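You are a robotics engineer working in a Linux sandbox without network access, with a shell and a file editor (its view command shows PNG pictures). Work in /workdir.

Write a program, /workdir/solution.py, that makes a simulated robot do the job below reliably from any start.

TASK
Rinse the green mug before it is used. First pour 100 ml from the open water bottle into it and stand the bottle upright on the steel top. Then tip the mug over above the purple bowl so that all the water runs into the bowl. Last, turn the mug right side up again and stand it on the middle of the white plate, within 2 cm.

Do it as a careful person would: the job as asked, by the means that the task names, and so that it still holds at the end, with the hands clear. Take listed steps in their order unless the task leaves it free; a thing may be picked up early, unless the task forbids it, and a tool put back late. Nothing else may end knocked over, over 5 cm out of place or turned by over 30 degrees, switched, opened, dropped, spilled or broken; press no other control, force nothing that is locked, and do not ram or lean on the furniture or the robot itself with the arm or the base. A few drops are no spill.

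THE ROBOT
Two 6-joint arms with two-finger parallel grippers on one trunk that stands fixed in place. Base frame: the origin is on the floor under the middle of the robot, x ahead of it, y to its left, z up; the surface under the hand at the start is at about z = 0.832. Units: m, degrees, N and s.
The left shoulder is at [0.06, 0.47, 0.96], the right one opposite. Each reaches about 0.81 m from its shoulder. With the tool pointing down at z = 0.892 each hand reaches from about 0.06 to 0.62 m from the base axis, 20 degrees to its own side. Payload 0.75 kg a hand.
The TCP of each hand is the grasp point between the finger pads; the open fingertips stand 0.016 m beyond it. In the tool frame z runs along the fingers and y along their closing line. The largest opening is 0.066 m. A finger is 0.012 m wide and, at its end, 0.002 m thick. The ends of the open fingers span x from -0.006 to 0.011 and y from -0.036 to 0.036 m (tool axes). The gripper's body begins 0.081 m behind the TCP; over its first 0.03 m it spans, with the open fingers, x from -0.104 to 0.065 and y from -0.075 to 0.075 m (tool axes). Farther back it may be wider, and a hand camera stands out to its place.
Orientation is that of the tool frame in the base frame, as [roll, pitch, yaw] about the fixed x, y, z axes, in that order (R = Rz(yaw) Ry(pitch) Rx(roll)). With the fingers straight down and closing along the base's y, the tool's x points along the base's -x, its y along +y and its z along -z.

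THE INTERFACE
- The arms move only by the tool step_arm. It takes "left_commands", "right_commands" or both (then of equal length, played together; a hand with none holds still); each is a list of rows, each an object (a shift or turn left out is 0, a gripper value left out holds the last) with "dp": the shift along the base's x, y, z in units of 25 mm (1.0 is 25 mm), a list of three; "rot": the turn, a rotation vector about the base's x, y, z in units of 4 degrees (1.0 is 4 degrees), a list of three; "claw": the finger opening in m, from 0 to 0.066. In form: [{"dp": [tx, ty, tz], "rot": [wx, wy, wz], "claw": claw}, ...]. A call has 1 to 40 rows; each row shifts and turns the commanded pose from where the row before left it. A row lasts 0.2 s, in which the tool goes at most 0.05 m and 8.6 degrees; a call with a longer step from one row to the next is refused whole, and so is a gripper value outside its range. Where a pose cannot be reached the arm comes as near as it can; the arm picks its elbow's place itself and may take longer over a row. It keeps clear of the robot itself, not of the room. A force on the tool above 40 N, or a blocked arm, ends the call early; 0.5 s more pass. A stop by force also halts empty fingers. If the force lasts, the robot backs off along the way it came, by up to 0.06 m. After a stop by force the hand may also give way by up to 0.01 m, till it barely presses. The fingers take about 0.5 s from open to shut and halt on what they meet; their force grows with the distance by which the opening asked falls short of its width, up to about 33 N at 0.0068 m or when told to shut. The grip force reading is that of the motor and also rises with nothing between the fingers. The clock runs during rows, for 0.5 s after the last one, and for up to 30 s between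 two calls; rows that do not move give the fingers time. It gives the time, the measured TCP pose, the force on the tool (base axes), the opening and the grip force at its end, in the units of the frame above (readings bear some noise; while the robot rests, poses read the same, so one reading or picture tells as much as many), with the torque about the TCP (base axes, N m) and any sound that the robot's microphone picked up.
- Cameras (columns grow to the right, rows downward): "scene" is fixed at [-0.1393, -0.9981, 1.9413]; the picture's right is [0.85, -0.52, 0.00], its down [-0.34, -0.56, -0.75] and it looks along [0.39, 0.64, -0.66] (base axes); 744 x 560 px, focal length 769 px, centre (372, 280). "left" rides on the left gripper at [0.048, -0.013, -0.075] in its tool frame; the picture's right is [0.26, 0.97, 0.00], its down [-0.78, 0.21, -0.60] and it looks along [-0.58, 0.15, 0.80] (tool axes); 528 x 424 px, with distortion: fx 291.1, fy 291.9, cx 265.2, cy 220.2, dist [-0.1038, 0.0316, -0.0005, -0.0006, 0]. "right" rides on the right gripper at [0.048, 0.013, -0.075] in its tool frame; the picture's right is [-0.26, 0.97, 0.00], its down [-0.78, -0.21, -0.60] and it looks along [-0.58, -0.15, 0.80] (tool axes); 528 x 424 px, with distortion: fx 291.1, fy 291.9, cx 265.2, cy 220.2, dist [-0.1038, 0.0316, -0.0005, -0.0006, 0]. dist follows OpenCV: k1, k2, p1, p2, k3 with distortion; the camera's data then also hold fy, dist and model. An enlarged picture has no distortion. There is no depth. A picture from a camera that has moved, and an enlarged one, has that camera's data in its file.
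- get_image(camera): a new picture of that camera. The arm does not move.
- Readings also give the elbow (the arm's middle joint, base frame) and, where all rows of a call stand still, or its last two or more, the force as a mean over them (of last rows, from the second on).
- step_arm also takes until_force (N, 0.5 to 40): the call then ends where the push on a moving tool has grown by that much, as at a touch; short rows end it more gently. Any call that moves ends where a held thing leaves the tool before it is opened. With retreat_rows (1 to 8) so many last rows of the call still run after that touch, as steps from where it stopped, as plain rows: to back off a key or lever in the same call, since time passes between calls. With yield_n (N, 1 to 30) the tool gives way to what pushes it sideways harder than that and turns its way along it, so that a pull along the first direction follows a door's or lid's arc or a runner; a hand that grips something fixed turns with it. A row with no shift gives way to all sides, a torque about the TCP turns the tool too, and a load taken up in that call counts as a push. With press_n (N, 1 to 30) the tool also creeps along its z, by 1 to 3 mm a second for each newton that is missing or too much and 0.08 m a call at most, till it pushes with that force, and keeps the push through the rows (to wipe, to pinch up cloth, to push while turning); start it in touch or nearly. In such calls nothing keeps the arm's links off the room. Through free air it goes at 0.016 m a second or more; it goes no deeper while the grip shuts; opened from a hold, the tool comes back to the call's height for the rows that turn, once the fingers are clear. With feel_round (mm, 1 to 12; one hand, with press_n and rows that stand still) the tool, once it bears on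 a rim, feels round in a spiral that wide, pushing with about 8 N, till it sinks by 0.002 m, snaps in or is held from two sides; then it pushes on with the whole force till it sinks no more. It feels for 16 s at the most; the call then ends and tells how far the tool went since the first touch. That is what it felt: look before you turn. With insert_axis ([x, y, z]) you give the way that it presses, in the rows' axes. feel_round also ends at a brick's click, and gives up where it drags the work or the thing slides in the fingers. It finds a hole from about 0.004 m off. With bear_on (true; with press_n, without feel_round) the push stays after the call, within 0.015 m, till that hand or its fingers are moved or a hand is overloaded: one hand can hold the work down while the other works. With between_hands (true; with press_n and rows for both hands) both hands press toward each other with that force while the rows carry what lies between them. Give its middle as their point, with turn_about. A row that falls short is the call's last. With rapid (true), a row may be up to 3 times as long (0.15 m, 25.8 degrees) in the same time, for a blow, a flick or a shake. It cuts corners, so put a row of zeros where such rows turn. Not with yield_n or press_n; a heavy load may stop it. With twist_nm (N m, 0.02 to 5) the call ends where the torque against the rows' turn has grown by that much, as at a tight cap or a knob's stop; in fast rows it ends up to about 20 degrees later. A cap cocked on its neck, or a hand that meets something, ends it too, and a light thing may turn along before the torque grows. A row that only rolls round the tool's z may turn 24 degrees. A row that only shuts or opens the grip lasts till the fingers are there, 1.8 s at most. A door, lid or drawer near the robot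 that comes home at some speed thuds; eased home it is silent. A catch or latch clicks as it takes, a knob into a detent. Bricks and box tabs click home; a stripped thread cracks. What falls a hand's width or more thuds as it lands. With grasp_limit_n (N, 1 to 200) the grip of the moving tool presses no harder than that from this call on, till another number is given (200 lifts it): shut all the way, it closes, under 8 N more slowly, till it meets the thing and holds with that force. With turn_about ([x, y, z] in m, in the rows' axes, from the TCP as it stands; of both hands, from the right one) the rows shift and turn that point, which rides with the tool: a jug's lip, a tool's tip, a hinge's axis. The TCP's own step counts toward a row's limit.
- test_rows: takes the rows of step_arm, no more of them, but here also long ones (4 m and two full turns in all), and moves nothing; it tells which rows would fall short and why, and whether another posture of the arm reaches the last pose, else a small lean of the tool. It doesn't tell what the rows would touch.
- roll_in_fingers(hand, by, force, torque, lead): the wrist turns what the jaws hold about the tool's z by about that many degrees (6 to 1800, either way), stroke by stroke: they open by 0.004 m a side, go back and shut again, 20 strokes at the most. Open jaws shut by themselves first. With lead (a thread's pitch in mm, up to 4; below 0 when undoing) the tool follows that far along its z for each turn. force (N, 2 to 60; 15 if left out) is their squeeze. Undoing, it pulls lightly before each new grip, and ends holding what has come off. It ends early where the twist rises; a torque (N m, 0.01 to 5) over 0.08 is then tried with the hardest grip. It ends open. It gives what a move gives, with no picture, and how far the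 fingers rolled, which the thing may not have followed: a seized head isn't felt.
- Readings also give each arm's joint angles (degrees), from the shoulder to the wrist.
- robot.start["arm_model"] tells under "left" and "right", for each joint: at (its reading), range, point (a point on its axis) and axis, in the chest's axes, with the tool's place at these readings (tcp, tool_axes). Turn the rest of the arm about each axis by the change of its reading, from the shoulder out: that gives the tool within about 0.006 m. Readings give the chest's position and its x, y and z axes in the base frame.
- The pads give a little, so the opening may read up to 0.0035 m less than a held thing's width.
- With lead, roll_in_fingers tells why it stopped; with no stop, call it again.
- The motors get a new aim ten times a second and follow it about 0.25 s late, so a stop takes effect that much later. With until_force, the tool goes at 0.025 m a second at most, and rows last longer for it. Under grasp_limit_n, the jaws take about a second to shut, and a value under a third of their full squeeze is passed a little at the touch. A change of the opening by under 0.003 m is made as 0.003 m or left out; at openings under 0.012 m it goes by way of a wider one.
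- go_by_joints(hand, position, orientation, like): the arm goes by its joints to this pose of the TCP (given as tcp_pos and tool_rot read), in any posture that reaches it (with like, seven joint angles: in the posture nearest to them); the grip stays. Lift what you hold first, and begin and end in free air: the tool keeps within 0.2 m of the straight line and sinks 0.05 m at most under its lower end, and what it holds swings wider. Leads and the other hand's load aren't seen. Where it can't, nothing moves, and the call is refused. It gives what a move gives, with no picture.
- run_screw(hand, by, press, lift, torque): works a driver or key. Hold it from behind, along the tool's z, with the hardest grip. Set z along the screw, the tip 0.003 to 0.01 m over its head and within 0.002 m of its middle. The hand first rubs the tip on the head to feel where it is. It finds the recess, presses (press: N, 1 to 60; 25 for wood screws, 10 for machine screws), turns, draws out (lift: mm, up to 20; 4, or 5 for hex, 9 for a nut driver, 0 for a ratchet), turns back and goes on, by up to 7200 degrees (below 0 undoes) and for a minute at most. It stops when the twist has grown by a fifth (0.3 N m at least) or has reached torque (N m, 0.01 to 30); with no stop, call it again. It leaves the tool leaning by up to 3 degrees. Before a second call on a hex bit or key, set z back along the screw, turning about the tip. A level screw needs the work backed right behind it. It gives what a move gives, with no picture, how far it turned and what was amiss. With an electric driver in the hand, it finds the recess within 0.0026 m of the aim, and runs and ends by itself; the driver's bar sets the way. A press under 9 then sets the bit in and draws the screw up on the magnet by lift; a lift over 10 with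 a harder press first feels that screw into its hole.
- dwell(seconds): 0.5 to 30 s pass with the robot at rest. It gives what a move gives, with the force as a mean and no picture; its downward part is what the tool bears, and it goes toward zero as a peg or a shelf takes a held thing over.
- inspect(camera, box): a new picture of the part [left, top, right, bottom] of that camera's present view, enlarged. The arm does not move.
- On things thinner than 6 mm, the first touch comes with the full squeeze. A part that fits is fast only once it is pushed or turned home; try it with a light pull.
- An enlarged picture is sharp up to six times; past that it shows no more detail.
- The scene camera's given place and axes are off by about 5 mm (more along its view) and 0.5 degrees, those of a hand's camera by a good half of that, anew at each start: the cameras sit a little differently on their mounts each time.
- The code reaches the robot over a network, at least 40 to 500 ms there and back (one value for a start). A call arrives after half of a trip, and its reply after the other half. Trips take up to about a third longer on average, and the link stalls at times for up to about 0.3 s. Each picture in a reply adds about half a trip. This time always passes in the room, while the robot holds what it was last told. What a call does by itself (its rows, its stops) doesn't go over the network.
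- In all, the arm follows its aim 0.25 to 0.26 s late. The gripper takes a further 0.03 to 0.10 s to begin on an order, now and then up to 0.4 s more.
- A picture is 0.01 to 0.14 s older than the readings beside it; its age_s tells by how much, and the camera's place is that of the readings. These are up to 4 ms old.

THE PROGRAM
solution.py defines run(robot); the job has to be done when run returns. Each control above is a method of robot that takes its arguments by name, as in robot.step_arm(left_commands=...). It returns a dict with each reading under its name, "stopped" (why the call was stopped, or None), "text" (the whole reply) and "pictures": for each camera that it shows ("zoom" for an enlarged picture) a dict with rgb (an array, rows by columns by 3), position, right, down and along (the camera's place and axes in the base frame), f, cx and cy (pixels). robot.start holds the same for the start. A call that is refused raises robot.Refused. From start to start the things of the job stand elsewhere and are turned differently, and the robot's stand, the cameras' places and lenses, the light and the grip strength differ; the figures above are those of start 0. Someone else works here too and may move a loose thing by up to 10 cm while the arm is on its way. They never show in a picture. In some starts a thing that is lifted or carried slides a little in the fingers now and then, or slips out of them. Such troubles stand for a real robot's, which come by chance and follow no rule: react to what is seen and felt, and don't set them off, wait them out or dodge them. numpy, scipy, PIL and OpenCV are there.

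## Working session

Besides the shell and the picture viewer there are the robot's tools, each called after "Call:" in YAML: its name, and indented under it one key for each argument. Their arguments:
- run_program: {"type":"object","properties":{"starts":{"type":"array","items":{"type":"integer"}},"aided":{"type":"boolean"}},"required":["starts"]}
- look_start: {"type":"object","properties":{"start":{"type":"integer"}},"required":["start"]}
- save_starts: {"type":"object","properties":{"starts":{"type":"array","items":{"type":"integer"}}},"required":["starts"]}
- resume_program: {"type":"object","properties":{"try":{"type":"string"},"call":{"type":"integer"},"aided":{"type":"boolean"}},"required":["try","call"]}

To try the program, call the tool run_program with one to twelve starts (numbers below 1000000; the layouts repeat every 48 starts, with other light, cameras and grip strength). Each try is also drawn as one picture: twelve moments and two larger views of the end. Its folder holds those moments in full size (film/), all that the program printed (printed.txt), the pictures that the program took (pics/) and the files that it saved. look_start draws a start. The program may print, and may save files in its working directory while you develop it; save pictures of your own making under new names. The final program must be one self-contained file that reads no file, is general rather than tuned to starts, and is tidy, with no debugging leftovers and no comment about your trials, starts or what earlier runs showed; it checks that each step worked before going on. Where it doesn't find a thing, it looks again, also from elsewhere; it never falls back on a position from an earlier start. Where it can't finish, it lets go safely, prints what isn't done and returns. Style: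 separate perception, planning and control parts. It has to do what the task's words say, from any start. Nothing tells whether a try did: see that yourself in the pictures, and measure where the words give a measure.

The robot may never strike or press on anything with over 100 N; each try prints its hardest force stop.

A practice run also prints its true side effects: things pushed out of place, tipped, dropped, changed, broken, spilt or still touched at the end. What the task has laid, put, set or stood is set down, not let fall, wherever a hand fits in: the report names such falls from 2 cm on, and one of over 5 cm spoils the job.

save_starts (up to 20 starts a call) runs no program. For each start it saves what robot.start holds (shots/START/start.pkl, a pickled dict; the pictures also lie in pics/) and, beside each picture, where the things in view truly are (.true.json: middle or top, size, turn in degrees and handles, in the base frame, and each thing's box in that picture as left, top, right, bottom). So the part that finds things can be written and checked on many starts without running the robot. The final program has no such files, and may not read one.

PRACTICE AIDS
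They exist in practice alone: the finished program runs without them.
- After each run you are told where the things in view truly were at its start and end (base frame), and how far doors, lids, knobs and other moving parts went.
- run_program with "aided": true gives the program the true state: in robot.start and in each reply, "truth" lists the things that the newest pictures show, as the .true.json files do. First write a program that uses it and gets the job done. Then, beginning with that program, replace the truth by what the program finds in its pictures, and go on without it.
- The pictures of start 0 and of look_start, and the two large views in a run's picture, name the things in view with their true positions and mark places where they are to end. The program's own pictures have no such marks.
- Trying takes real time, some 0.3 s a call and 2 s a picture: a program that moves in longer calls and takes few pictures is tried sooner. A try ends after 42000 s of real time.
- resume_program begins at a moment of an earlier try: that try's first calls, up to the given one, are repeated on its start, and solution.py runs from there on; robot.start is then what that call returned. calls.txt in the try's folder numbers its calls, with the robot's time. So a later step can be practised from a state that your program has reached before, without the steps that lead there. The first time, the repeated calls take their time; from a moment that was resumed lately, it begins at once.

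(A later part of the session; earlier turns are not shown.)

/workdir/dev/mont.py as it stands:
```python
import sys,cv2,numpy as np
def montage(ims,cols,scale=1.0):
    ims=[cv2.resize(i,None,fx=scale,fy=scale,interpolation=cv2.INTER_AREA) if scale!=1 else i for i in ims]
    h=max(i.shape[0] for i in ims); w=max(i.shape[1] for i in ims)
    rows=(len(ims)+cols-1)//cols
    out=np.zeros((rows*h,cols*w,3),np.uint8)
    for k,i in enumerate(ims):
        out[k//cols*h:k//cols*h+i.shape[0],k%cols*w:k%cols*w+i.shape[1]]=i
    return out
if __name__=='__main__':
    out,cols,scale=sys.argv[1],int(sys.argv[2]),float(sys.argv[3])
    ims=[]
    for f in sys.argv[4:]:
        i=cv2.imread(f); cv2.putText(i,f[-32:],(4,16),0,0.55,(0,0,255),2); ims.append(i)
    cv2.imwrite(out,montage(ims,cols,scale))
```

```bash
cd /workdir; cat src/j_hands.py
```

```text
# ======================================================================================
# Control: handling the mug and the bottle
# ======================================================================================

class Hand:
    """An arm that takes one thing, carries it and sets it down."""
    shape = HELD_WIDTHS = SQUEEZE = None
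    HOVER = 0.04                                 # height from which a load is felt down

    def __init__(self, work, arm):
        self.work, self.arm, self.camera, self.linkage = work, arm, arm.camera, arm.linkage
        self.in_hand = None                      # pose of the held thing in the tool frame
        self.as_gripped = None                   # the same when it was gripped
        self.taken_from = None                   # the thing's pose when it was gripped
        self.way_out = []                        # tool poses that lead from here to free air

    def room(self):
        return self.work.room(self.arm)

    def close_in(self, seen, approach, tolerances):
        """Go through the tool poses `approach(seen)`, looking and aiming anew at all but the last."""
        for stage, tolerance in enumerate(tolerances):
            for attempt in range(4):
                if stage or attempt:
                    tools = approach(seen)
                    self.way_out = tools[max(stage - 1, 0)::-1]
                    self.arm.move(tools[stage], step=0.012)
                    self.arm.settle(tools[stage], within=0.6 * tolerance)
                now = self.sight(seen, stage)
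                if now is None or now.gap(seen)[0] > (0.03 if stage else 0.06):
                    raise Lost(f"the {self.shape.name} is not where it was")
                seen = now
                print("  stage", stage, "off", (approach(seen)[stage].p - self.arm.pose.p) * 1e3, round(self.arm.pose.gap(approach(seen)[stage])[1], 1))  #DBG
                if self.arm.pose.gap(approach(seen)[stage])[0] < tolerance:
                    break
        tools = approach(seen)
        self.way_out = tools[-2::-1]
        self.arm.move(tools[-1], step=0.008)
        self.arm.settle(tools[-1], within=0.003, tries=2)
        return seen

    def grip(self, seen, in_hand):
        self.arm.grip(0.0, self.SQUEEZE)
        print("  gripped", self.arm.width)  #DBG
        self.in_hand, self.as_gripped, self.taken_from = in_hand, in_hand, seen
        track(self, "grip")  #DBG
        self.check_hold()

    def holds(self):
        return self.in_hand and not self.arm.lost_load and self.HELD_WIDTHS[0] < self.arm.width < self.HELD_WIDTHS[1]

    def check_hold(self):
        if not self.holds():
            raise Lost(f"the {self.shape.name} is not in the fingers")

    def measure_hold(self):
        """See how the load sits in the fingers now. Gives how far it has slid since the last look."""
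        self.check_hold()
        before, self.in_hand = self.in_hand, self.seen_hold() or self.in_hand
        return self.slide_since(before)

    def slide_since(self, in_hand):
        return self.in_hand.gap(in_hand)[0]

    def check_seat(self, most_slide):
        print("    slide", self.shape.name, round(self.slide_since(self.as_gripped) * 1e3, 1))  #DBG
        if self.slide_since(self.as_gripped) > most_slide:
            raise Lost(f"the {self.shape.name} has slid too far in the fingers")

    def lift(self, height):
        self.carry(self.tool_for((self.arm.pose @ self.in_hand).shifted(height * UP)), step=0.008)
        self.measure_hold()

    def carry(self, *tools, **pace):
        self.arm.move(*tools, **pace)
        track(self, "carry")  #DBG
        self.check_hold()

    def put_back(self):
        """Stand the load where it was taken, or beside what has been moved there."""
        self.work.refresh(Plate, Bowl)
        known = self.work.things[self.shape]
        others = self.room().without(self.shape, Plate if known.p[2] > TOP_Z else None)
        shift = vacant_shift(others, known.p, self.shape.radius)
        pose = self.bring_back(shift)
        self.measure_hold()
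        self.lower(pose)
        self.work.things[self.shape], self.taken_from = standing(known.p + shift, pose.yaw, known.p[2]), pose
        self.let_go()

    def lower(self, pose):
        """Bring the load down onto its support, which it should meet at this pose."""
        self.arm.move(self.tool_for(pose.shifted(self.HOVER * UP)), step=0.01)
        track(self, "hover")  #DBG
        if not self.arm.lower_to_touch(self.tool_for(pose.shifted(self.HOVER * UP)).shifted(-self.HOVER * UP)):
            raise Trouble(f"the {self.shape.name} met no support")
        track(self, "down")  #DBG

    def let_go(self):
        """Open the fingers and take them out into free air."""
        way = self.way_off(self.arm.pose @ self.in_hand) if self.in_hand else self.way_out
        self.arm.grip(Arm.OPEN, rows=8 if self.arm.width < 0.02 else 1)
        self.in_hand, self.way_out = None, []
        self.arm.retreat(way)


class MugHand(Hand):
    shape, HELD_WIDTHS, SQUEEZE = Mug, (0.0015, 0.02), 200.0
    MOST_SLIDE = 0.02                            # of the mug's foot, before it is gripped anew

    def __init__(self, work, arm):
        super().__init__(work, arm)
        self.error = np.zeros(3)                 # of the arm's readings, as last found at the mug
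        self.drift = np.zeros(3)                 # how the mug shifted when it was last let go on the plate
        self.tipping = []                        # postures through which the mug is being turned over

    def way_off(self, mug):
        return way_off_mug(self.linkage, levelled(mug, mug.p), self.in_hand)

    def tool_for(self, mug):
        return holding(self.linkage, mug, self.in_hand.inverse())

    def sight(self, expected, stage):
        return self.camera.sight_near(Mug, expected, 0.035 if stage else 0.07)

    def find_handle(self):
        """Look down on the mug to learn how it is turned."""
        mug = self.work.things[Mug]
        self.work.go_to(self.arm, first_good(overhead_options(self.linkage, self.room()), "look at the mug"))
        body = self.sight(mug, 0)
        seen = body and handle_yaw(self.camera.look_closely(body(0.08 * UP), 0.085), body)
        if seen is None:
            raise Lost("the mug or its handle does not show")
        self.work.things[Mug] = standing(mug.p, seen.yaw, mug.p[2])

    def take(self, posture, grasp):
        """Centre the open fingers over the mug's wall, lower them on either side of it and grip."""
        mug = self.work.things[Mug]
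        self.work.go_to(self.arm, posture)
        seen = self.close_in(mug, lambda pose: mug_approach(self.linkage, pose, grasp), (0.06, 0.004))
        self.error = np.clip(seen.p - mug.p, -0.02, 0.02)
        self.arm.grip(0.02, rows=4)
        self.grip(seen, grasp.inverse())
        self.measure_hold()
        self.as_gripped = self.in_hand
        print("@@ took", round(azimuth_of(grasp.p)), round(wrap(grasp.yaw - azimuth_of(grasp.p))), self.arm.width, (self.error * 1e3).round(), "lean", round(180 - self.arm.pose.tilt))  #DBG

    def seen_hold(self):
        return held_mug(self.camera.look(), self.arm.pose, self.in_hand)

    def place_of(self, shape, resting_at=None):
        """Where the middle of this thing's foot is in the arm's readings, judged from the held mug."""
        self.measure_hold()
        mug = self.arm.pose @ self.in_hand
        guess = mug.shifted(-self.error)
        return mug.p - self.work.mug_from(shape, Pose(guess.R, [*guess.p[:2], resting_at or guess.p[2]]))

    def hover_over(self, place):
        """Bring the mug over this place. Gives the pose at which it can be stood there."""
        options = set_down_options(self.linkage, self.room(), self.arm.joints, self.in_hand.inverse(), place, 0.06)
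        way, yaw = first_good(options, "set the mug down", ample=0.8, least=-1.0)
        self.carry(*way, step=0.015)
        return standing(place, yaw, place[2])

    def bring_back(self, shift):
        self.turn_back()
        self.measure_hold()
        return self.hover_over(self.taken_from.p + shift)

    def relocate(self):
        """Take the mug from above and stand it where it can be filled and taken up again."""
        things = self.work.things
        goal = first_good(filling_options(self.linkage, self.work.right.linkage, self.room()), "place the mug for filling")
        posture, grasp, lift = first_good(mug_move_options(self.linkage, self.room(), things[Mug], goal), "move the mug")
        print("@@ relocate", goal.p, lift)  #DBG
        on_plate, plate = goal.p[2] > TOP_Z, things[Plate]
        self.take(posture, grasp)
        self.lift(lift)
        self.work.refresh(Plate, Bowl)
        if on_plate:
            self.work.watch(Plate)
        if level_distance(things[Plate].p, plate.p) > 0.02 or not on_plate and self.room().without(Mug).vacancy(goal.p) < 0.065:
            raise Lost("the place for filling has changed")
        target = goal.shifted(self.error)
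        self.carry(*sweep(self.linkage, self.arm.pose, self.tool_for(target.shifted(lift * UP))))
        if on_plate:
            self.lower_onto_plate(goal.shifted(-plate.p))
        else:
            self.measure_hold()
            self.lower(target)
            things[Mug] = goal
        self.let_go()
        print("@@ stood", brief(truth_of(self.arm.robot, camera="left").get("mug")), round(goal.yaw))  #DBG

    def turn_through(self, postures, pace):
        """Go through these postures, the mug's tilt changing by `pace` at each step."""
        self.arm.trace(joint_line(self.arm.joints, *postures, step=np.array([2.0, 1.5, 3.0, 6.0, pace, 7.0])))

    def turn_back(self):
        if self.tipping:
            nearest = np.argmin([abs(q[4] - self.arm.joints[4]) for q in self.tipping])
            self.turn_through(self.tipping[nearest::-1], 5.1)
            self.tipping = []
            self.arm.move(drawn_in(self.linkage, self.arm.pose))

    def lean_over_bowl(self, bowl):
        """Lean the mug towards the bowl, which is at about this pose, until both are seen in their places."""
        self.tipping, _ = tip_path(self.linkage, self.room().without(Mug).having(Bowl, bowl), self.in_hand.inverse())
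        for _ in range(5):
            self.turn_through([self.tipping[LEANING]], 3.4)
            before, bowl = bowl, Pose(p=self.place_of(Bowl))
            self.check_seat(self.MOST_SLIDE)
            self.tipping, off = tip_path(self.linkage, self.room().without(Mug).having(Bowl, bowl), self.in_hand.inverse())
            print("@@ bowl", ((bowl.p - before.p) * 1e3).round(), round(off, 3), tip_error(self, bowl))  #DBG
            if bowl.gap(before)[0] < 0.02 and off < MOST_OFF:
                return
        raise Lost("the mug does not come to its place over the bowl")

    def empty(self):
        """Take the mug, turn it over above the bowl until it has drained, and turn it back."""
        arm, things = self.arm, self.work.things
        self.work.refresh(Mug, Bowl)
        self.take(*first_good(rinse_options(self.linkage, self.room(), things[Mug]), "take the mug", ample=0.5, least=0.05))
        self.lift(0.04)
        self.check_seat(self.MOST_SLIDE)
        self.work.refresh(Bowl)
        bowl = things[Bowl].shifted(self.error)
        options = tip_options(self.linkage, self.room().having(Bowl, bowl), [arm.pose], self.in_hand.inverse(), arm.joints)
        self.carry(*first_good(options, "reach the bowl", least=-0.3)[1], step=0.015, turn=7.5)
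        self.work.watch(Bowl)
        self.lean_over_bowl(bowl)
        self.turn_through(self.tipping[LEANING:BRIMMING], 2.6)
        print("@@ brim", (arm.joints - self.tipping[BRIMMING - 1]).round(1), tip_error(self, bowl))  #DBG
        if self.measure_hold() > 0.012:
            raise Lost("the mug has slid in the fingers")
        self.turn_through(self.tipping[BRIMMING:], 1.5)
        arm.rest(1.5)
        tipped = arm.pose
        print("@@ tipped", (arm.joints - self.tipping[-1]).round(1), tip_error(self, bowl))  #DBG
        self.turn_back()
        self.measure_hold()
        if (tipped @ self.in_hand).tilt < 120.0:
            raise Trouble("the mug did not turn far enough")

    def stand_on_plate(self):
        """Bring the mug over the plate, stand it on the middle, let go and see where it stands."""
        things = self.work.things
        if self.in_hand is None:
            self.take(*first_good(mug_take_options(self.linkage, self.room(), things[Mug]), "take the mug", least=0.05))
            self.lift(0.06)
        self.work.refresh(Plate)
        self.work.watch(Plate)
        yaw = self.hover_over(things[Plate](Plate.well_height * UP) + self.error).yaw
        spot = standing(-Mug.middle * heading(yaw) - 0.5 * self.drift, yaw, Plate.well_height)
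        self.lower_onto_plate(spot)
        self.let_go()
        axis = self.work.mug_from(Plate, things[Mug])
        self.drift = np.clip(axis - spot.p, -0.01, 0.01)
        miss = max(np.hypot(*point[:2]) for point in (axis, axis + 2 * Mug.middle * heading(yaw)))
        print("@@ off", round(miss * 1e3, 1), (self.drift @ rot_z(yaw) * 1e3).round(1))  #DBG
        if miss > 0.0165:
            raise Trouble(f"the mug stands {miss * 1000:.0f} mm off the plate's middle")

    def lower_onto_plate(self, spot):
        """Aim and lower the mug until it is seen to stand at this pose from the plate's foot."""
        arm, things, touching = self.arm, self.work.things, False
        for attempt in range(8):
            goal = spot.shifted(self.place_of(Plate, TOP_Z + Plate.well_height if touching else None))
            mug = arm.pose @ self.in_hand
            miss = level_distance(mug.p, goal.p)
            print("  over plate", ((mug.p - goal.p) * 1e3).round(1))  #DBG
            if touching and miss < 0.004 + 0.0006 * attempt:
                break
            hover = self.tool_for(goal.shifted(self.HOVER * UP))
            self.carry(self.tool_for(mug.shifted(max(hover.p[2] - arm.pose.p[2], 0.0) * UP)), hover, step=0.012)
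            arm.settle(hover)
            touching = miss < 0.012
            if touching:
                self.lower(goal)
        else:
            raise Trouble("the mug does not come to its place on the plate")
        things[Mug] = spot.shifted(things[Plate].p)


class BottleHand(Hand):
    shape, HELD_WIDTHS, SQUEEZE = Bottle, (0.05, 0.0645), 11.0

    def __init__(self, work, arm):
        super().__init__(work, arm)
        self.label = None                        # how the label showed on gripping
        self.trail = []                          # poses through which the bottle was carried since

    def way_off(self, bottle):
        return way_off_bottle(bottle, self.in_hand)

    def tool_for(self, bottle):
        return bottle @ self.in_hand.inverse()

    def sight(self, expected, stage):
        view = self.camera.look_closely(expected(Bottle.ring), 0.04 if stage else 0.085)
        return bottle_from_aside(view, expected, 0.03 if stage else 0.07)

    def take(self):
        """Centre the open fingers over the neck, slide them down the shoulder, grip and lift."""
        posture, azimuth = first_good(bottle_options(self.linkage, self.room()), "take the bottle")
        self.work.go_to(self.arm, posture)
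        seen = self.close_in(self.work.things[Bottle], lambda pose: bottle_approach(pose, azimuth), (0.06, 0.012, 0.0025))
        seen = standing(seen.p, azimuth, seen.p[2])
        self.grip(seen, self.arm.pose.inverse() @ seen)
        self.label, self.trail = self.label_now(), []
        self.lift(BOTTLE_LIFT)

    def carry(self, *tools, **pace):
        self.trail += [tool @ self.in_hand for tool in tools]
        super().carry(*tools, **pace)

    def bring_back(self, shift):
        """Retrace the trail, up to a shift at its start. Gives the pose at which to stand the bottle."""
        remoteness = [np.dot(pose.gap(self.arm.pose @ self.in_hand), [1.0, 0.002]) for pose in self.trail]
        for leg in self.trail[int(np.argmin(remoteness)):0:-1], [self.trail[0].shifted(shift)]:
            self.measure_hold()
            if leg:
                self.arm.move(*map(self.tool_for, leg))
        return self.taken_from.shifted(shift)

    def put_back(self):
        super().put_back()
        self.trail = []

    def label_now(self):
        return label_pattern(self.camera.look(), self.arm.pose @ self.as_gripped)

    def seen_hold(self):
        drop = label_drop(self.label, self.label_now())
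        return None if drop is None else self.as_gripped @ Pose(p=-drop * UP)

    def stand(self):
        """Stand the bottle on the top and see that it is upright. One that fell there is taken again."""
        if self.trail:
            if self.in_hand is None:
                self.take()
            self.put_back()
            if self.sight(Pose(p=self.taken_from.p), 0) is None:
                raise Lost("the bottle does not show upright")
        self.work.go_home(self.arm)
```

```bash
cd /workdir; cat src/k_pour.py src/l_job.py; cat dev/dbg.py dev/p13.py
```

```text
# ======================================================================================
# Control: pouring
# ======================================================================================

class Pouring:
    """The right hand tilts the bottle while the left hand's camera watches its mouth and the water."""
    TARGET, ENOUGH, FIRST_POUR = 100.0, 97.0, 90.0                # ml
    DRY_TILT = 45.0                              # nothing runs out up to here

    def __init__(self, work, hand, millilitres):
        self.work, self.hand, self.arm, self.camera = work, hand, hand.arm, work.left.camera
        self.millilitres = millilitres
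        self.aim = work.things[Mug]              # the mug's place as the right arm reads it
        self.mug = self.camera.sight_near(Mug, Pose(p=self.aim.p), 0.06)
        if self.mug is None:
            raise Lost("the mug is not where it was")
        self.plan = first_good(pour_options(hand.linkage, hand.room(), [self.arm.pose], self.arm.joints), "pour")[1]
        self.tilt, self.gauge = 0.0, None

    def run(self):
        self.lead_up()
        tilt, rate = self.DRY_TILT + 4.0, None
        for _ in range(12):
            tilt, rate = self.top_up(tilt, rate) if rate else self.pour(tilt)
            if self.millilitres >= self.ENOUGH:
                return
            if rate is None or self.has_slid():
                self.take_aim()
        raise Trouble("the water does not run")

    def has_slid(self):
        return self.hand.measure_hold() > 0.006

    def tool_at(self, tilt):
        lip_height = np.interp(tilt, POUR_TILTS, self.plan.lip_heights)
        return pour_pose(self.aim, self.plan.ahead, tilt, lip_height) @ self.hand.in_hand.inverse()

    def look(self):
        """A picture of the mug and the bottle's mouth, if the mug still stands where it did."""
        view = self.camera.look_closely(self.mug(0.105 * UP), 0.068)
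        fit = refine(view, Mug, self.mug, 0.003, 0.3)
        if fit.support < 0.45 or fit.value.gap(self.mug)[0] > 0.004:
            raise Lost("the mug was moved")
        return view

    def expected_bottle(self):
        """The bottle's pose as the left camera should see it."""
        return self.mug @ Pose(p=-self.aim.p) @ self.arm.pose @ self.hand.in_hand

    def aim_by(self, bottle):
        """Correct the aim by where the left camera sees the bottle. Gives the size of the correction."""
        miss = self.mug.R.T @ (bottle(Bottle.ring) - self.expected_bottle()(Bottle.ring))
        print("  aim", round(self.tilt, 1), miss * 1e3)  #DBG
        self.aim = self.aim.shifted(-miss)
        return np.linalg.norm(miss)

    def lead_up(self):
        """Bring the bottle, tilted but not running, to where its mouth is seen over the mug."""
        self.hand.carry(self.tool_at(0.0), step=0.015)
        self.look()
        self.hand.measure_hold()
        self.hand.carry(*map(self.tool_at, (10.0, 20.0, 30.0, 40.0, self.DRY_TILT)), step=0.015, turn=4.0)
        self.tilt = self.DRY_TILT
        self.take_aim()
        self.hand.trail += [self.tool_at(tilt) @ self.hand.in_hand for tilt in POUR_TILTS[POUR_TILTS > self.DRY_TILT]]
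        self.gauge = WaterGauge(self.look(), self.mug)

    def take_aim(self):
        """Search for the bottle's mouth while nothing runs, and bring it to its place."""
        self.hand.measure_hold()
        self.hand.check_seat(0.02 if self.millilitres < 60.0 else 0.033)
        for _ in range(4):
            self.arm.settle(self.tool_at(self.tilt), within=0.004)
            bottle = self.camera.sight_near(Bottle, self.expected_bottle(), 0.06)
            if bottle is None:
                raise Lost("the bottle's mouth does not show")
            if self.aim_by(bottle) < 0.005:
                break

    def tilt_to(self, tilt):
        self.tilt = tilt
        self.arm.move(self.tool_at(tilt), step=0.02, turn=8.0)
        self.hand.check_hold()

    def pour(self, tilt):
        """Tilt on as long as the flow is too thin, and stop it just short of the target.

        Gives the last tilt and the flow at that tilt; no flow if the bottle slid in the fingers."""
        readings, rate, slid = [], 0.0, False
        caution = np.interp(self.millilitres, [20.0, 70.0], [1.0, 0.4])
        try:
            while tilt < POUR_TILTS[-1]:
                before = self.arm.time
                self.tilt_to(tilt)
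                view = self.look()
                fit = refine(view, Bottle, self.expected_bottle(), 0.004, 3.0)
                slid = (fit.support < 0.55 or self.aim_by(fit.value) > 0.005) and self.has_slid()
                if slid:
                    break
                held = self.gauge.millilitres(view)
                print("  pour", self.arm.time, round(tilt, 1), held and round(held, 1), round(self.gauge.step, 3), round(fit.support, 2), round(rate, 1))  #DBG
                if held is None and not readings:
                    tilt += caution * np.interp(tilt, [70.0, 82.0], [2.5, 1.3])
                    continue
                if held is None:
                    break
                readings = (readings or [(before - 1.0, self.millilitres)]) + [(self.arm.time, held)]
                rate, held = trend(readings)
                cycle = self.arm.time - before
                if held + rate * 1.1 * cycle >= self.FIRST_POUR:
                    break
                if rate < np.clip((self.TARGET - held) / 5.0, 3.0, 8.0):
                    tilt += np.interp(tilt, [70.0, 85.0], [1.4, 0.6])
        finally:
            self.tilt_to(max(self.tilt - 14.0, self.DRY_TILT))
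        self.measure()
        return (tilt - 3.0, None) if slid else (tilt, max(rate, 2.0))

    def top_up(self, tilt, rate):
        """Let the water run for as long as the missing amount takes."""
        before, resting = self.millilitres, self.tool_at(self.tilt)
        seconds = min((self.TARGET - before) / rate, 5.0)
        running = self.tool_at(min(tilt, POUR_TILTS[-1]))
        self.arm.follow(glide(self.arm.pose, running, turn=4.0) + [running] * int(seconds / 0.2) + glide(running, resting, turn=8.0))
        self.measure()
        flow = (self.millilitres - before) / seconds
        return (tilt + 1.0, rate) if flow < 0.6 * rate else (tilt, flow)

    def measure(self):
        """Read the gauge once the water is calm."""
        self.arm.rest(2.5)
        self.millilitres = self.gauge.millilitres(self.look()) or self.millilitres
        print("@@ measured", round(self.millilitres, 1), round(self.gauge.step, 3), round(self.gauge.level * 1e3, 2))  #DBG


def trend(readings, span=3.5):
    """Slope and last value of a line through the newest of these (time, value) readings."""
    times, values = np.array(readings).T
    newest = np.arange(len(times)) >= min(np.searchsorted(times, times[-1] - span), len(times) - 3)
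    slope, last = np.polyfit(times[newest] - times[-1], values[newest], 1)
    return max(float(slope), 0.0), float(last)


# ======================================================================================
# Control: the job
# ======================================================================================

Step = namedtuple("Step", "name action needed")


class Job:
    ATTEMPTS = 5

    def __init__(self, robot):
        self.work = Workplace(robot)
        self.mug, self.bottle = MugHand(self.work, self.work.left), BottleHand(self.work, self.work.right)
        self.troubles = (Trouble, robot.Refused, ValueError, ArithmeticError, cv2.error)
        self.millilitres = 0.0
        self.steps = [Step("pour 100 ml into the mug", self.fill, (Bottle, Mug, Bowl, Plate)),
                      Step("stand the bottle on the top", self.bottle.stand, (Bottle, Mug, Bowl, Plate)),
                      Step("empty the mug into the bowl", self.mug.empty, (Mug, Bowl, Plate)),
                      Step("stand the mug on the plate", self.mug.stand_on_plate, (Mug, Plate))]

    def run(self):
        """Do the steps in their order; after trouble, put things down, look anew and try again."""
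        failures, looked = 0, False
        while self.steps and failures < self.ATTEMPTS:
            step = self.steps[0]
            looked = looked or self.attempt("look around", partial(self.look_around, step.needed))
            if looked and self.attempt(step.name, step.action):
                self.steps.pop(0)
                failures = 0
            else:
                failures, looked = failures + 1, False
                self.withdraw()
        self.withdraw()
        print("Not done: " + "; ".join(step.name for step in self.steps) if self.steps else "The job is done.")

    def attempt(self, name, action):
        """Tells whether the action went through."""
        try:
            action()
        except self.troubles as trouble:
            print(f"Trouble while trying to {name}: {trouble}")
            if not isinstance(trouble, Trouble): print(__import__("traceback").format_exc())  #DBG
            return False
        return True

    def look_around(self, needed):
        self.work.survey(needed)
        self.mug.find_handle()

    def withdraw(self):
        """Put down what the hands hold and take them clear of the things."""
        self.attempt("turn the hand back", self.mug.turn_back)
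        for hand in (self.bottle, self.mug):
            for _ in range(3):
                if hand.holds():
                    self.attempt(f"put the {hand.shape.name} down", hand.put_back)
            self.attempt("let go", hand.let_go)
            self.attempt("withdraw", partial(self.work.go_home, hand.arm))

    def fill(self):
        if self.millilitres >= Pouring.ENOUGH:
            return
        work, left = self.work, self.work.left
        if filling_ease(left.linkage, work.right.linkage, work.room(left), work.things[Mug]) < 0.6:
            self.mug.relocate()
        work.go_to(left, first_good(watch_options(left.linkage, work.room(left)), "watch the mug"))
        work.refresh(Mug, Plate, Bowl)
        self.bottle.take()
        pouring = Pouring(work, self.bottle, self.millilitres)
        try:
            pouring.run()
        finally:
            self.millilitres = pouring.millilitres


def run(robot):
    Job(robot).run()
np.set_printoptions(precision=4,suppress=True,linewidth=200)
_N=[0]
def draw(view,edges,tag):
    im=np.ascontiguousarray(view.rgb[:,:,::-1].astype(np.uint8))
    im[view.free<.5]//=2
    for e in edges:
        ok=np.broadcast_to(e.in_sight,len(e.points))
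        for u,k in zip(view.project(e.points),ok):
            if k and np.abs(u).max()<3000: cv2.circle(im,(int(u[0]*8-4),int(u[1]*8-4)),6,(0,0,255),-1,cv2.LINE_AA,3)
    _N[0]+=1; cv2.imwrite('d%03d_%s.jpg'%(_N[0],tag),im)
def truth_of(robot,*names,camera='scene'):
    T={t['name'].split()[-1]:t for t in robot.get_image(camera=camera).get('truth',[])}
    for n in names: print('   TRUTH',{k:v for k,v in T.get(n,{}).items() if k not in('box',)})
    return T
import builtins
_log=open('log.txt','w')
def print(*a):
    s=' '.join(map(str,a)); _log.write(s+'\n'); _log.flush()
    if s.startswith('@@') or not s.startswith((' ','mount')): builtins.print(s)

def brief(t): return t and (t['centre'],t.get('tilt'))

def track(hand,tag):
    if 'truth' not in hand.arm.robot.start or hand.in_hand is None: return
    t=truth_of(hand.arm.robot,camera=hand.arm.side).get(hand.shape.name)
    if t is None: return print('    track',tag,'unseen')
    P=hand.arm.pose@hand.in_hand; c=P([0.019,0,0.0475] if hand.shape is Mug else [0,0,0.1065])
    print('    track',hand.shape.name,tag,round(hand.arm.time),'err',((np.array(t['centre'])-c)*1e3).round(0),'tilt',t.get('tilt',0),round(P.tilt),'z',t['centre'][2],'w',hand.arm.width)
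def tip_error(hand,bowl):
    T=truth_of(hand.arm.robot,camera='left'); T.update(truth_of(hand.arm.robot))
    if 'mug' not in T or 'bowl' not in T: return ''
    c=(hand.arm.pose@hand.in_hand)([0.019,0,0.0475]); e=(np.array(T['mug']['centre'])-T['bowl']['centre'])-(c-bowl([0,0,.0475]))
    return 'err rad/tan/z',(e@rot_z(bearing(hand.linkage,bowl.p))*1e3).round().tolist(),T['mug'].get('tilt'),'lever',round(hand.linkage.lever(hand.arm.joints),3)
def run(robot):
    job=Job(robot); job.ATTEMPTS=2
    job.work.things[Bottle]=standing([.4,-.3]); N=(Mug,Bowl,Plate)
    job.steps=[Step('relocate',job.mug.relocate,N)]+job.steps[2:]
    job.run()
```

```bash
cd /workdir; cat runs/061_start42/log.txt | cut -c1-200 | tail -90
```

```text
  sight scene mug 0 0.84 0.91 fit [0.4132 0.3241 0.9973] 32.6 0.9 2.4
    slide mug 20.0
@@ bowl [-79.  60.   0.] 0.031 ('err rad/tan/z', [-95.0, 17.0, 17.0], 32, 'lever', 0.331)
  held [0.79, 0.71, 0.85, 0.62, 0.21, 0.23] 0.85 [ 1.2 -1.8  0.6] [-0.2  1.5 -1.8]
  sight right bowl 0 0.92 0.92 fit [0.5426 0.2521 0.8294] 3.2 0.9 0.6
  sight scene bowl 0 0.56 0.64 fit [0.5278 0.275  0.8328] 0.5 0.64 1.7
  sight scene mug 0 0.79 0.93 fit [0.2679 0.4019 1.0068] 33.7 0.91 1.9
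    slide mug 22.5
Trouble while trying to empty the mug into the bowl: the mug has slid too far in the fingers
  sight scene plate 0 0.9 0.77 fit [ 0.3408 -0.0266  0.8309] 0.4 0.76 2.8
  sight scene bowl 0 0.47 0.57 fit [0.5266 0.2751 0.8336] 0.3 0.57 16.6
  held [0.82, 0.68, 0.9, 0.64, 0.5, 0.22] 0.9 [ 1.2 -1.7  0.3] [ 0.   0.4 -2.5]
    plan set the mug down 0.94
    track mug carry 139 err [1. 3. 7.] tilt 9 2 z 0.946 w 0.0035
  held [0.82, 0.75, 0.89, 0.66, 0.47, 0.33] 0.89 [ 1.1 -1.6 -0. ] [ 0.2 -0.7 -3.2]
    track mug hover 141 err [ 2.  4. 10.] tilt 10 0 z 0.937 w 0.0035
    touch left 41 34/2.0(4) 30/2.2(2) 26/2.5(2) 22/2.8(2) 18/2.3(3) 14/3.6(3) 10/2.8(2) 6/3.2(2) 2/3.3(3) -3/2.3(3) -6/2.0(2) -10/2.8(2) -14/3.3(2) -15/9.7(9) end [  0.4   0.4 -15.4]
    track mug down 156 err [ 2.  4. 10.] tilt 10 0 z 0.881 w 0.0035
  sight scene bottle 0 0.69 0.75 fit [ 0.3706 -0.227   0.8271] 0.2 1.0 7.4
  sight scene mug 0 0.93 0.82 fit [0.2852 0.2311 0.8384] 0.5 0.85 1.9
  sight scene plate 0 0.97 0.88 fit [ 0.3395 -0.0249  0.8318] 0.5 0.88 1.4
  sight scene bowl 0 0.71 0.68 fit [0.5263 0.275  0.8339] 0.1 0.68 15.9
    plan look at the mug 4.37
  sight left mug 0 0.88 1.0 fit [0.3017 0.2322 0.8417] 2.5 1.0 0.3
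    handle score 0.76
  sight scene mug 0 0.92 0.88 fit [0.2849 0.2312 0.8385] 0.5 0.91 2.1
  sight scene bowl 0 0.68 0.78 fit [0.529  0.2743 0.8324] 0.8 0.78 1.7
    plan take the mug 1.25
  sight left mug 0 0.68 1.0 fit [0.2967 0.2203 0.8406] 1.0 1.0 0.3
  stage 0 off [ 2.6753 -5.0115 12.9347] 0.8
    settled left [ 0.3 -1.2  0.9] 0.2 0 lead [-0.3  0.   0.3  0.2 -0.4 -0.4]
  sight left mug 0 0.79 1.0 fit [0.2966 0.2226 0.8387] 1.7 1.0 0.3
  stage 1 off [-2.0001  1.3522 -2.6375] 1.3
    settled left [0.8 0.1 0. ] 0.3 0 lead [ 0.1 -0.2  0.5 -0.2 -0.6  0.4]
  gripped 0.0036
    track mug grip 194 err [ 2. -1. -4.] tilt 1 2 z 0.88 w 0.0036
  held [0.5, 0.39, 0.57, 0.68, 0.77, 0.59] 0.77 [-0.4 -1.5  3. ] [ -0.2   2.3 -19.1]
@@ took -94 96 0.0036 [-2.  2.  7.] lean 2
    track mug carry 197 err [-2. -1. 15.] tilt 1 3 z 0.915 w 0.0036
  held [0.72, 0.64, 0.77, 0.59, 0.44, 0.37] 0.77 [ 0.3 -1.3  0.1] [ 0.1  1.5 -3.5]
    slide mug 4.2
  sight scene bowl 0 0.71 0.68 fit [0.5276 0.2744 0.8335] 0.1 0.68 15.8
    plan reach the bowl 2.27
    track mug carry 206 err [ 2. -7. 12.] tilt 5 3 z 1.042 w 0.0035
    plan look at the bowl 1.15
  held [0.82, 0.75, 0.82, 0.66, 0.46, 0.05] 0.82 [ 1.6 -2.1  0.6] [0.1 0.4 5.5]
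  sight right bowl 0 0.93 0.91 fit [0.5433 0.2522 0.8287] 3.3 0.9 0.6
  sight scene bowl 0 0.72 0.52 fit [0.5288 0.2742 0.8328] 0.3 0.51 15.5
  sight scene mug 0 0.88 0.94 fit [0.3982 0.3298 1.0096] 32.7 0.87 2.4
    slide mug 6.8
@@ bowl [-67.  45.   0.] 0.028 ('err rad/tan/z', [-76.0, 8.0, 16.0], 32, 'lever', 0.317)
  held [0.75, 0.68, 0.82, 0.85, 0.53, 0.17] 0.85 [ 0.8 -2.5  1. ] [ 0.3  2.8 -7.9]
  sight right bowl 0 0.92 0.92 fit [0.543  0.252  0.8292] 3.3 0.9 0.6
  sight scene bowl 0 0.73 0.66 fit [0.5545 0.2614 0.8248] 0.5 0.57 3.2
  sight scene mug 0 0.87 0.92 fit [0.3146 0.3829 1.0025] 33.3 0.9 2.0
    slide mug 11.5
@@ bowl [-12.  13.   0.] 0.028 ('err rad/tan/z', [-92.0, 16.0, 24.0], 33, 'lever', 0.22)
@@ brim [-0.3 -0.1  0.1  1.   1.1 -0.5] ('err rad/tan/z', [3.0, -9.0, 20.0], 51, 'lever', 0.285)
  held [0.79, 0.71, 0.84, 0.73, 0.6, 0.43] 0.84 [ 1.6 -1.6 -2. ] [ 0.3 -1.5 -5. ]
@@ tipped [ 0.1  0.4  0.4 -1.5 -1.2  1. ] ('err rad/tan/z', [-18.0, -9.0, 10.0], 152, 'lever', 0.26)
  held [0.86, 0.71, 0.86, 0.77, 0.62, 0.46] 0.86 [ 1.  -2.1 -0. ] [ 0.2  0.6 -2. ]
  sight scene plate 0 0.99 0.91 fit [ 0.3394 -0.0248  0.8318] 0.5 0.87 1.6
    plan look at the plate 1.68
    plan set the mug down 0.91
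    force left [-12.5  23.5  -7.2] [ 64.  44.  39. -10. 105.  96.] 0.588 [1.  0.4] 291.2
    track mug carry 291 err [-2.  6. -0.] tilt 9 2 z 0.936 w 0.0036
  held [0.79, 0.68, 0.86, 0.68, 0.44, 0.34] 0.86 [ 0.6 -1.7 -1.1] [ 0.1 -1.7 -3.4]
  sight right plate 0 0.8 0.78 fit [ 0.35   -0.038   0.8353] 3.7 0.79 0.6
  sight right mug 0 0.47 0.7 fit [ 0.3388 -0.018   0.8958] 7.5 0.82 1.1
  over plate [-15.2  13.2  52.6]
    track mug carry 296 err [1. 6. 3.] tilt 8 2 z 0.928 w 0.0035
    settled left [ 0.7 -0.2  0.1] 0.6 3 lead [ 0.3 -0.8 -0.5 -0.4 -0.1  0.2]
  held [0.79, 0.71, 0.89, 0.64, 0.46, 0.33] 0.89 [ 0.1 -1.8  0.2] [ 0.1 -0.2 -2.1]
  sight right plate 0 0.75 0.72 fit [ 0.3499 -0.0381  0.8355] 3.7 0.73 0.6
  sight right mug 0 0.43 0.7 fit [ 0.355  -0.0302  0.8846] 8.3 0.69 1.4
  over plate [ 0.4  1.4 39.9]
    track mug carry 304 err [2. 7. 4.] tilt 9 3 z 0.927 w 0.0035
    force left [-10.8  24.8  -9.4] [ 66.  45.  40. -13. 100.  99.] 0.586 [1.  0.4] 308.8
    settled left [-1.4 -0.6  0.4] 0.3 3 lead [ 0.1 -0.8 -0.4 -0.2 -0.3  0.2]
    track mug hover 310 err [2. 7. 4.] tilt 9 3 z 0.927 w 0.0035
    touch left 41 32/-2.8(15) 20/-6.5(24) 15/-6.8(24) 15/-2.4(8) 17/0.9(-17) end [-0.8 -2.6 17. ]
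    track mug down 317 err [2. 7. 3.] tilt 9 4 z 0.903 w 0.0035
  held [0.82, 0.75, 0.89, 0.69, 0.47, 0.34] 0.89 [-0.  -1.6  0.3] [ 0.1  0.4 -2.5]
  sight right plate 0 0.68 0.74 fit [ 0.3499 -0.0381  0.8353] 3.6 0.75 0.6
  sight right mug 0 0.42 0.71 fit [ 0.3547 -0.0357  0.8637] 9.5 0.71 1.4
  over plate [-1.  -3.5 19.2]
  sight right plate 0 0.95 0.93 fit [ 0.3499 -0.0382  0.8354] 3.8 0.94 0.6
  sight right mug 0 0.6 0.83 fit [ 0.3559 -0.0365  0.8469] 3.4 0.84 1.2
@@ off 11.9 [2.6 2.6 2.1]
The job is done.
```

```bash
cd /workdir; ls runs/061_start42/*held* | wc -l; python3 dev/mont.py /tmp/m120.jpg 4 0.75 $(ls runs/061_start42/*held* | sed -n '1p;3p;6p;7p;12p;13p;14p;15p;16p;17p;18p;20p'); grep -n "held\|track" runs/061_start28/log.txt | cut -c1-150
```

```text
18
24:    track mug grip 34 err [ 0.  3. -5.] tilt 1 3 z 0.88 w 0.0049
25:  held [0.46, 0.39, 0.5, 0.22, 0.19, 0.09] 0.5 [-0.   1.1 -0.9] [ 0.3  0.7 -4.4]
27:    track mug carry 38 err [  1.   7. -36.] tilt 3 2 z 0.905 w 0.0047
28:  held [0.04, 0.0, 0.77, 0.78, 0.78, 0.79] 0.79 [0.3 2.5 2.9] [ -0.6  -0.1 -30.2]
32:    track mug carry 51 err [-0.  1. -9.] tilt 13 14 z 0.933 w 0.0047
33:  held [0.93, 0.93, 0.93, 0.91, 0.9, 0.91] 0.93 [ 0.8  0.1 -0.7] [ 0.4  1.2 -2.5]
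34:    track mug hover 53 err [ -1.   4. -10.] tilt 13 15 z 0.925 w 0.0047
36:    track mug down 66 err [-1.  4. -7.] tilt 13 15 z 0.883 w 0.0047
48:    track mug grip 97 err [3. 2. 2.] tilt 10 9 z 0.883 w 0.0052
49:  held [0.49, 0.43, 0.6, 0.19, 0.22, 0.22] 0.6 [-0.2 -1.8  4.3] [-0.8  1.2 -3.9]
51:    track mug carry 101 err [-2.  3.  5.] tilt 10 10 z 0.914 w 0.0052
52:  held [0.56, 0.49, 0.63, 0.63, 0.63, 0.03] 0.63 [-0.4 -1.3  1. ] [-0.3  1.4 -3.8]
56:    track mug carry 113 err [ 6.  1. 11.] tilt 4 3 z 1.042 w 0.0049
58:  held [0.61, 0.54, 0.66, 0.64, 0.61, 0.03] 0.66 [ 0.6 -1.1  0.5] [-0.1  0.6 -4.7]
63:  held [0.64, 0.57, 0.67, 0.64, 0.61, 0.07] 0.67 [-0.  -1.3 -0.8] [-0.1  1.6 -3.1]
69:  held [0.66, 0.59, 0.65, 0.17, 0.17, 0.02] 0.66 [ 0.7 -0.6 -0.9] [0.1 0.1 1.8]
71:  held [0.68, 0.57, 0.62, 0.57, 0.12, 0.02] 0.68 [ 0.7 -0.6 -1.9] [0.3 0.3 2.3]
75:    track mug carry 178 err [4. 4. 9.] tilt 8 0 z 0.964 w 0.0036
76:  held [0.61, 0.54, 0.68, 0.71, 0.01, 0.03] 0.71 [ 0.7 -2.1  2.4] [-0.5  2.2 -8.6]
80:    track mug carry 184 err [ 1.  6. 17.] tilt 10 0 z 0.924 w 0.0036
82:    track mug hover 186 err [ 1.  6. 17.] tilt 10 0 z 0.922 w 0.0036
84:    track mug down 195 err [ 1.  5. 17.] tilt 10 0 z 0.887 w 0.0036
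85:  held [0.71, 0.61, 0.74, 0.77, 0.04, 0.03] 0.77 [ 1.2 -2.4  2.3] [-0.5  2.8 -6.9]
108:    track mug grip 241 err [ 5.  2. -6.] tilt 2 4 z 0.887 w 0.0036
109:  held [0.64, 0.46, 0.71, 0.78, 0.64, 0.64] 0.78 [-2.4 -0.3  1.6] [ 1.1 -0.3 -9.4]
111:    track mug carry 245 err [6. 5. 3.] tilt 2 6 z 0.941 w 0.0036
112:  held [0.68, 0.64, 0.78, 0.68, 0.64, 0.47] 0.78 [-2.2 -0.4 -1.3] [ 1.  -0.7 -1.4]
116:    track mug carry 255 err [4. 6. 7.] tilt 7 0 z 0.973 w 0.0036
117:  held [0.68, 0.64, 0.75, 0.82, 0.75, 0.57] 0.82 [-2.7 -0.1  1.1] [ 2.2 -0.8 -7.9]
121:    track mug carry 260 err [ 2.  8. 13.] tilt 10 0 z 0.929 w 0.0036
123:    track mug hover 263 err [ 2.  7. 14.] tilt 10 0 z 0.927 w 0.0036
125:    track mug down 274 err [ 1.  8. 13.] tilt 10 0 z 0.89 w 0.0036
126:  held [0.75, 0.68, 0.75, 0.74, 0.64, 0.56] 0.75 [-2.1 -0.4 -0.2] [ 0.9 -0.5 -2.5]
```

View /tmp/m120.jpg

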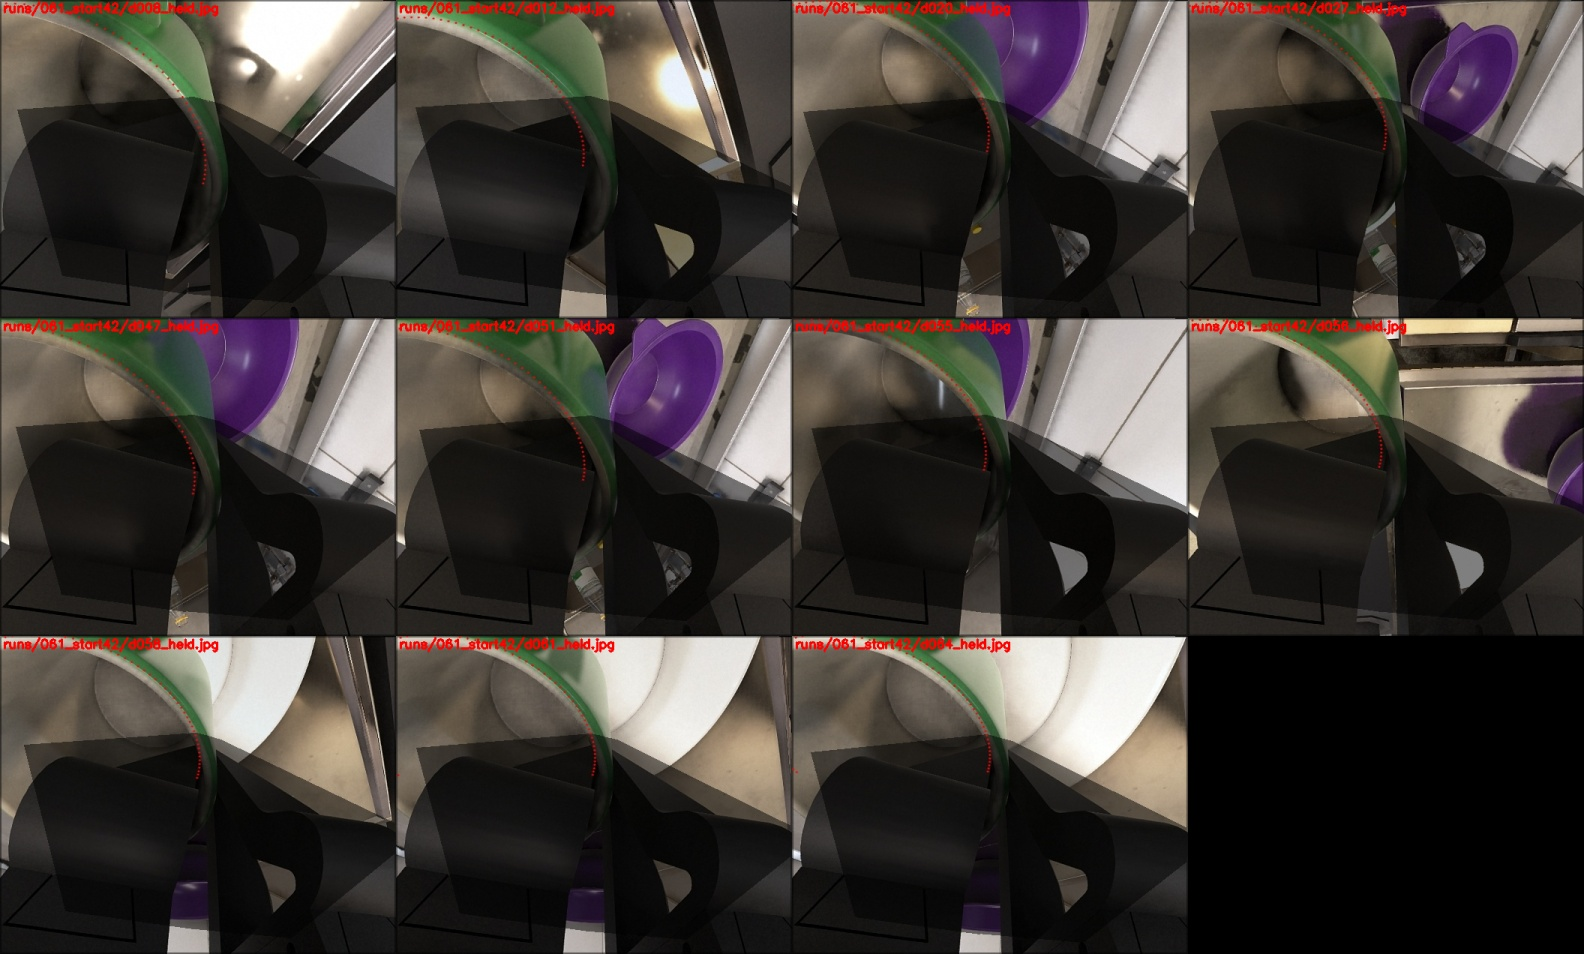

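```bash
cd /workdir; for s in 14 21; do echo == $s; grep -n "force\|Trouble\|@@\|touch" runs/061_start$s/log.txt | cut -c1-260; done; echo; echo == 0;  grep -n "Trouble\|@@\|plan" runs/061_start0/log.txt | cut -c1-200
```

```text
== 14
12:@@ relocate [0.3034 0.186  0.832 ] 0.065
22:@@ took -69 -96 0.0051 [-20.   1.   4.] lean 4
30:    touch left 42 35/2.2(3) 31/2.7(2) 27/2.7(3) 23/2.0(3) 19/2.7(3) 15/3.3(3) 11/2.4(3) 7/3.7(3) 3/3.4(3) -0/2.5(3) -4/2.6(2) -9/3.4(2) -13/2.4(3) -16/3.7(4) -17/10.6(5) end [ -1.2  -2.3 -16.7]
32:@@ stood ([0.256, 0.185, 0.879], 0) -154
45:@@ took -153 96 0.0043 [-20.  -1.   7.] lean 3
61:@@ bowl [ 6. -4.  0.] 0.07 ('err rad/tan/z', [5.0, -30.0, 11.0], 27, 'lever', 0.564)
62:    force left [-26.   13.8  -7.9] [ 27.  49.  31.  -0.  51. -90.] 0.597 [1.  0.4] 97.7
63:@@ brim [ 0.2  1.1 -1.  -0.4  0.9  0.5] ('err rad/tan/z', [-2.0, -31.0, 11.0], 47, 'lever', 0.615)
65:@@ tipped [-0.2  0.3  0.7  0.5 -0.4 -0.6] ('err rad/tan/z', [-10.0, -53.0, -0.0], 147, 'lever', 0.606)
66:Trouble while trying to empty the mug into the bowl: the left arm was stopped: stopped in row 27 (left hand): the force on the tool passed its limit at 40 N (the readings are from after the stop); the commanded pose is now the measured one
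67:Trouble while trying to turn the hand back: the left arm was stopped: stopped in row 5 (left hand): the force on the tool passed its limit at 40 N (the readings are from after the stop); the commanded pose is now the measured one
75:    touch left 29 3/-11.9(13) -13/-7.0(13) end [141.8   6.2 -13.5]
96:@@ took -106 96 0.0051 [-17.   2.   7.] lean 3
109:@@ bowl [-13. -30.  22.] 0.069 ('err rad/tan/z', [3.0, -59.0, 40.0], 29, 'lever', 0.564)
118:@@ bowl [ 20.  13. -22.] 0.073 ('err rad/tan/z', [13.0, -40.0, 18.0], 28, 'lever', 0.553)
123:@@ bowl [-19. -15.  21.] 0.067 ('err rad/tan/z', [5.0, -63.0, 46.0], 29, 'lever', 0.561)
130:Trouble while trying to empty the mug into the bowl: the mug has slid too far in the fingers
138:    touch left 39 33/1.7(4) 26/1.8(3) 21/1.2(4) 18/1.3(2) 13/2.1(2) 10/1.7(4) 6/2.2(0) 1/2.3(3) -2/2.6(3) -7/1.6(3) -10/1.6(3) -14/2.2(3) -19/2.7(-1) -23/3.0(-2) -26/2.2(2) -30/2.6(4) -31/6.4(2) end [  1.1   0.5 -31.1]
== 21
11:@@ relocate [0.3111 0.15   0.832 ] 0.065
21:@@ took -81 96 0.0048 [  0. -14.   8.] lean 0
29:    touch left 41 34/3.0(5) 29/3.5(4) 26/3.0(5) 22/3.0(5) 17/2.9(5) 14/2.6(5) 9/2.9(4) 5/2.8(5) 2/2.9(6) -2/3.0(3) -7/1.7(5) -11/2.9(3) -14/3.6(5) -18/2.0(5) -19/7.9(1) end [  0.4  -0.4 -19. ]
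31:@@ stood ([0.295, 0.137, 0.879], 0) -157
44:@@ took -81 96 0.0044 [  2. -17.   8.] lean 0
56:@@ bowl [  7.   4. -35.] 0.03 ('err rad/tan/z', [-15.0, -4.0, -4.0], 30, 'lever', 0.468)
61:@@ bowl [-0.  4. -4.] 0.03 ('err rad/tan/z', [-15.0, -1.0, -5.0], 31, 'lever', 0.481)
62:@@ brim [ 0.   0.8 -0.3  0.2  0.8  0.3] ('err rad/tan/z', [-28.0, -10.0, 32.0], 49, 'lever', 0.534)
64:@@ tipped [-0.   0.2 -0.  -0.4 -1.  -0.3] ('err rad/tan/z', [-37.0, -12.0, -3.0], 151, 'lever', 0.498)
75:    force left [ 15.5 -24.9   2.5] [ 55.  48.  41. -13.  84.  93.] 0.586 [0.4 1. ] 122.6
82:    force left [ 18.2 -27.9   2.2] [ 56.  47.  40. -15.  84.  95.] 0.587 [0.4 1. ] 127.2
83:    force left [ 16.1 -26.1   3.5] [ 56.  46.  41. -14.  84.  95.] 0.586 [0.4 1. ] 128.2
86:    touch left 42 38/-1.3(10) 37/0.0(13) 27/-0.5(15) 25/-1.7(4) 24/-0.6(10) 17/1.2(13) 14/1.6(12) 11/2.4(3) 5/-1.9(20) 2/-2.7(13) -0/1.9(10) -2/4.6(21) end [-0.5 -0.9 -2.2]
94:@@ off 23.9 [  3.9 -13.6   2.7]
95:Trouble while trying to stand the mug on the plate: the mug stands 24 mm off the plate's middle
105:    force left [-22.   25.4  -9.9] [50. 43. 40.  1. 87. 90.] 0.588 [1.  0.4] 168.7
113:@@ took -129 96 0.0048 [-16.  -5.  15.] lean 4
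124:    force left [-20.7  25.8 -14.6] [53. 41. 40. -2. 90. 90.] 0.588 [1.  0.4] 185.7
125:Trouble while trying to stand the mug on the plate: the left arm was stopped: stopped in row 3 (left hand): the force on the tool passed its limit at 40 N (the readings are from after the stop); the commanded pose is now the measured one
133:    force left [ 18.6 -23.1   2.1] [52. 43. 46. -4. 85. 90.] 0.578 [0.4 1. ] 196.7
134:    force left [ 19.8 -26.    1.1] [52. 43. 48. -4. 83. 91.] 0.574 [0.4 1. ] 197.7
135:    force left [ 21.3 -28.    2.1] [52. 43. 49. -4. 82. 90.] 0.573 [0.4 1. ] 198.7
136:    force left [ 17.1 -21.6   2. ] [52. 42. 50. -4. 81. 91.] 0.572 [0.4 1. ] 199.7
137:    touch left 42 33/1.9(-10) 31/-1.3(18) 22/-3.4(21) 9/-7.3(29) 3/-8.9(31) -3/-8.4(34) -1/-6.3(27) -2/-2.0(15) end [ 0.6  0.7 -2. ]

== 0
7:    plan look at the mug 4.82
10:    plan place the mug for filling 1.18
11:    plan move the mug 1.25
12:@@ relocate [0.2719 0.1183 0.832 ] 0.065
19:Trouble while trying to relocate: the mug is not where it was
24:    plan look around 2.03
28:    plan look at the mug 3.51
31:    plan place the mug for filling 1.14
32:    plan move the mug 1.22
33:@@ relocate [0.319  0.1033 0.832 ] 0.065
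34:Trouble while trying to relocate: the left arm has no free way
```

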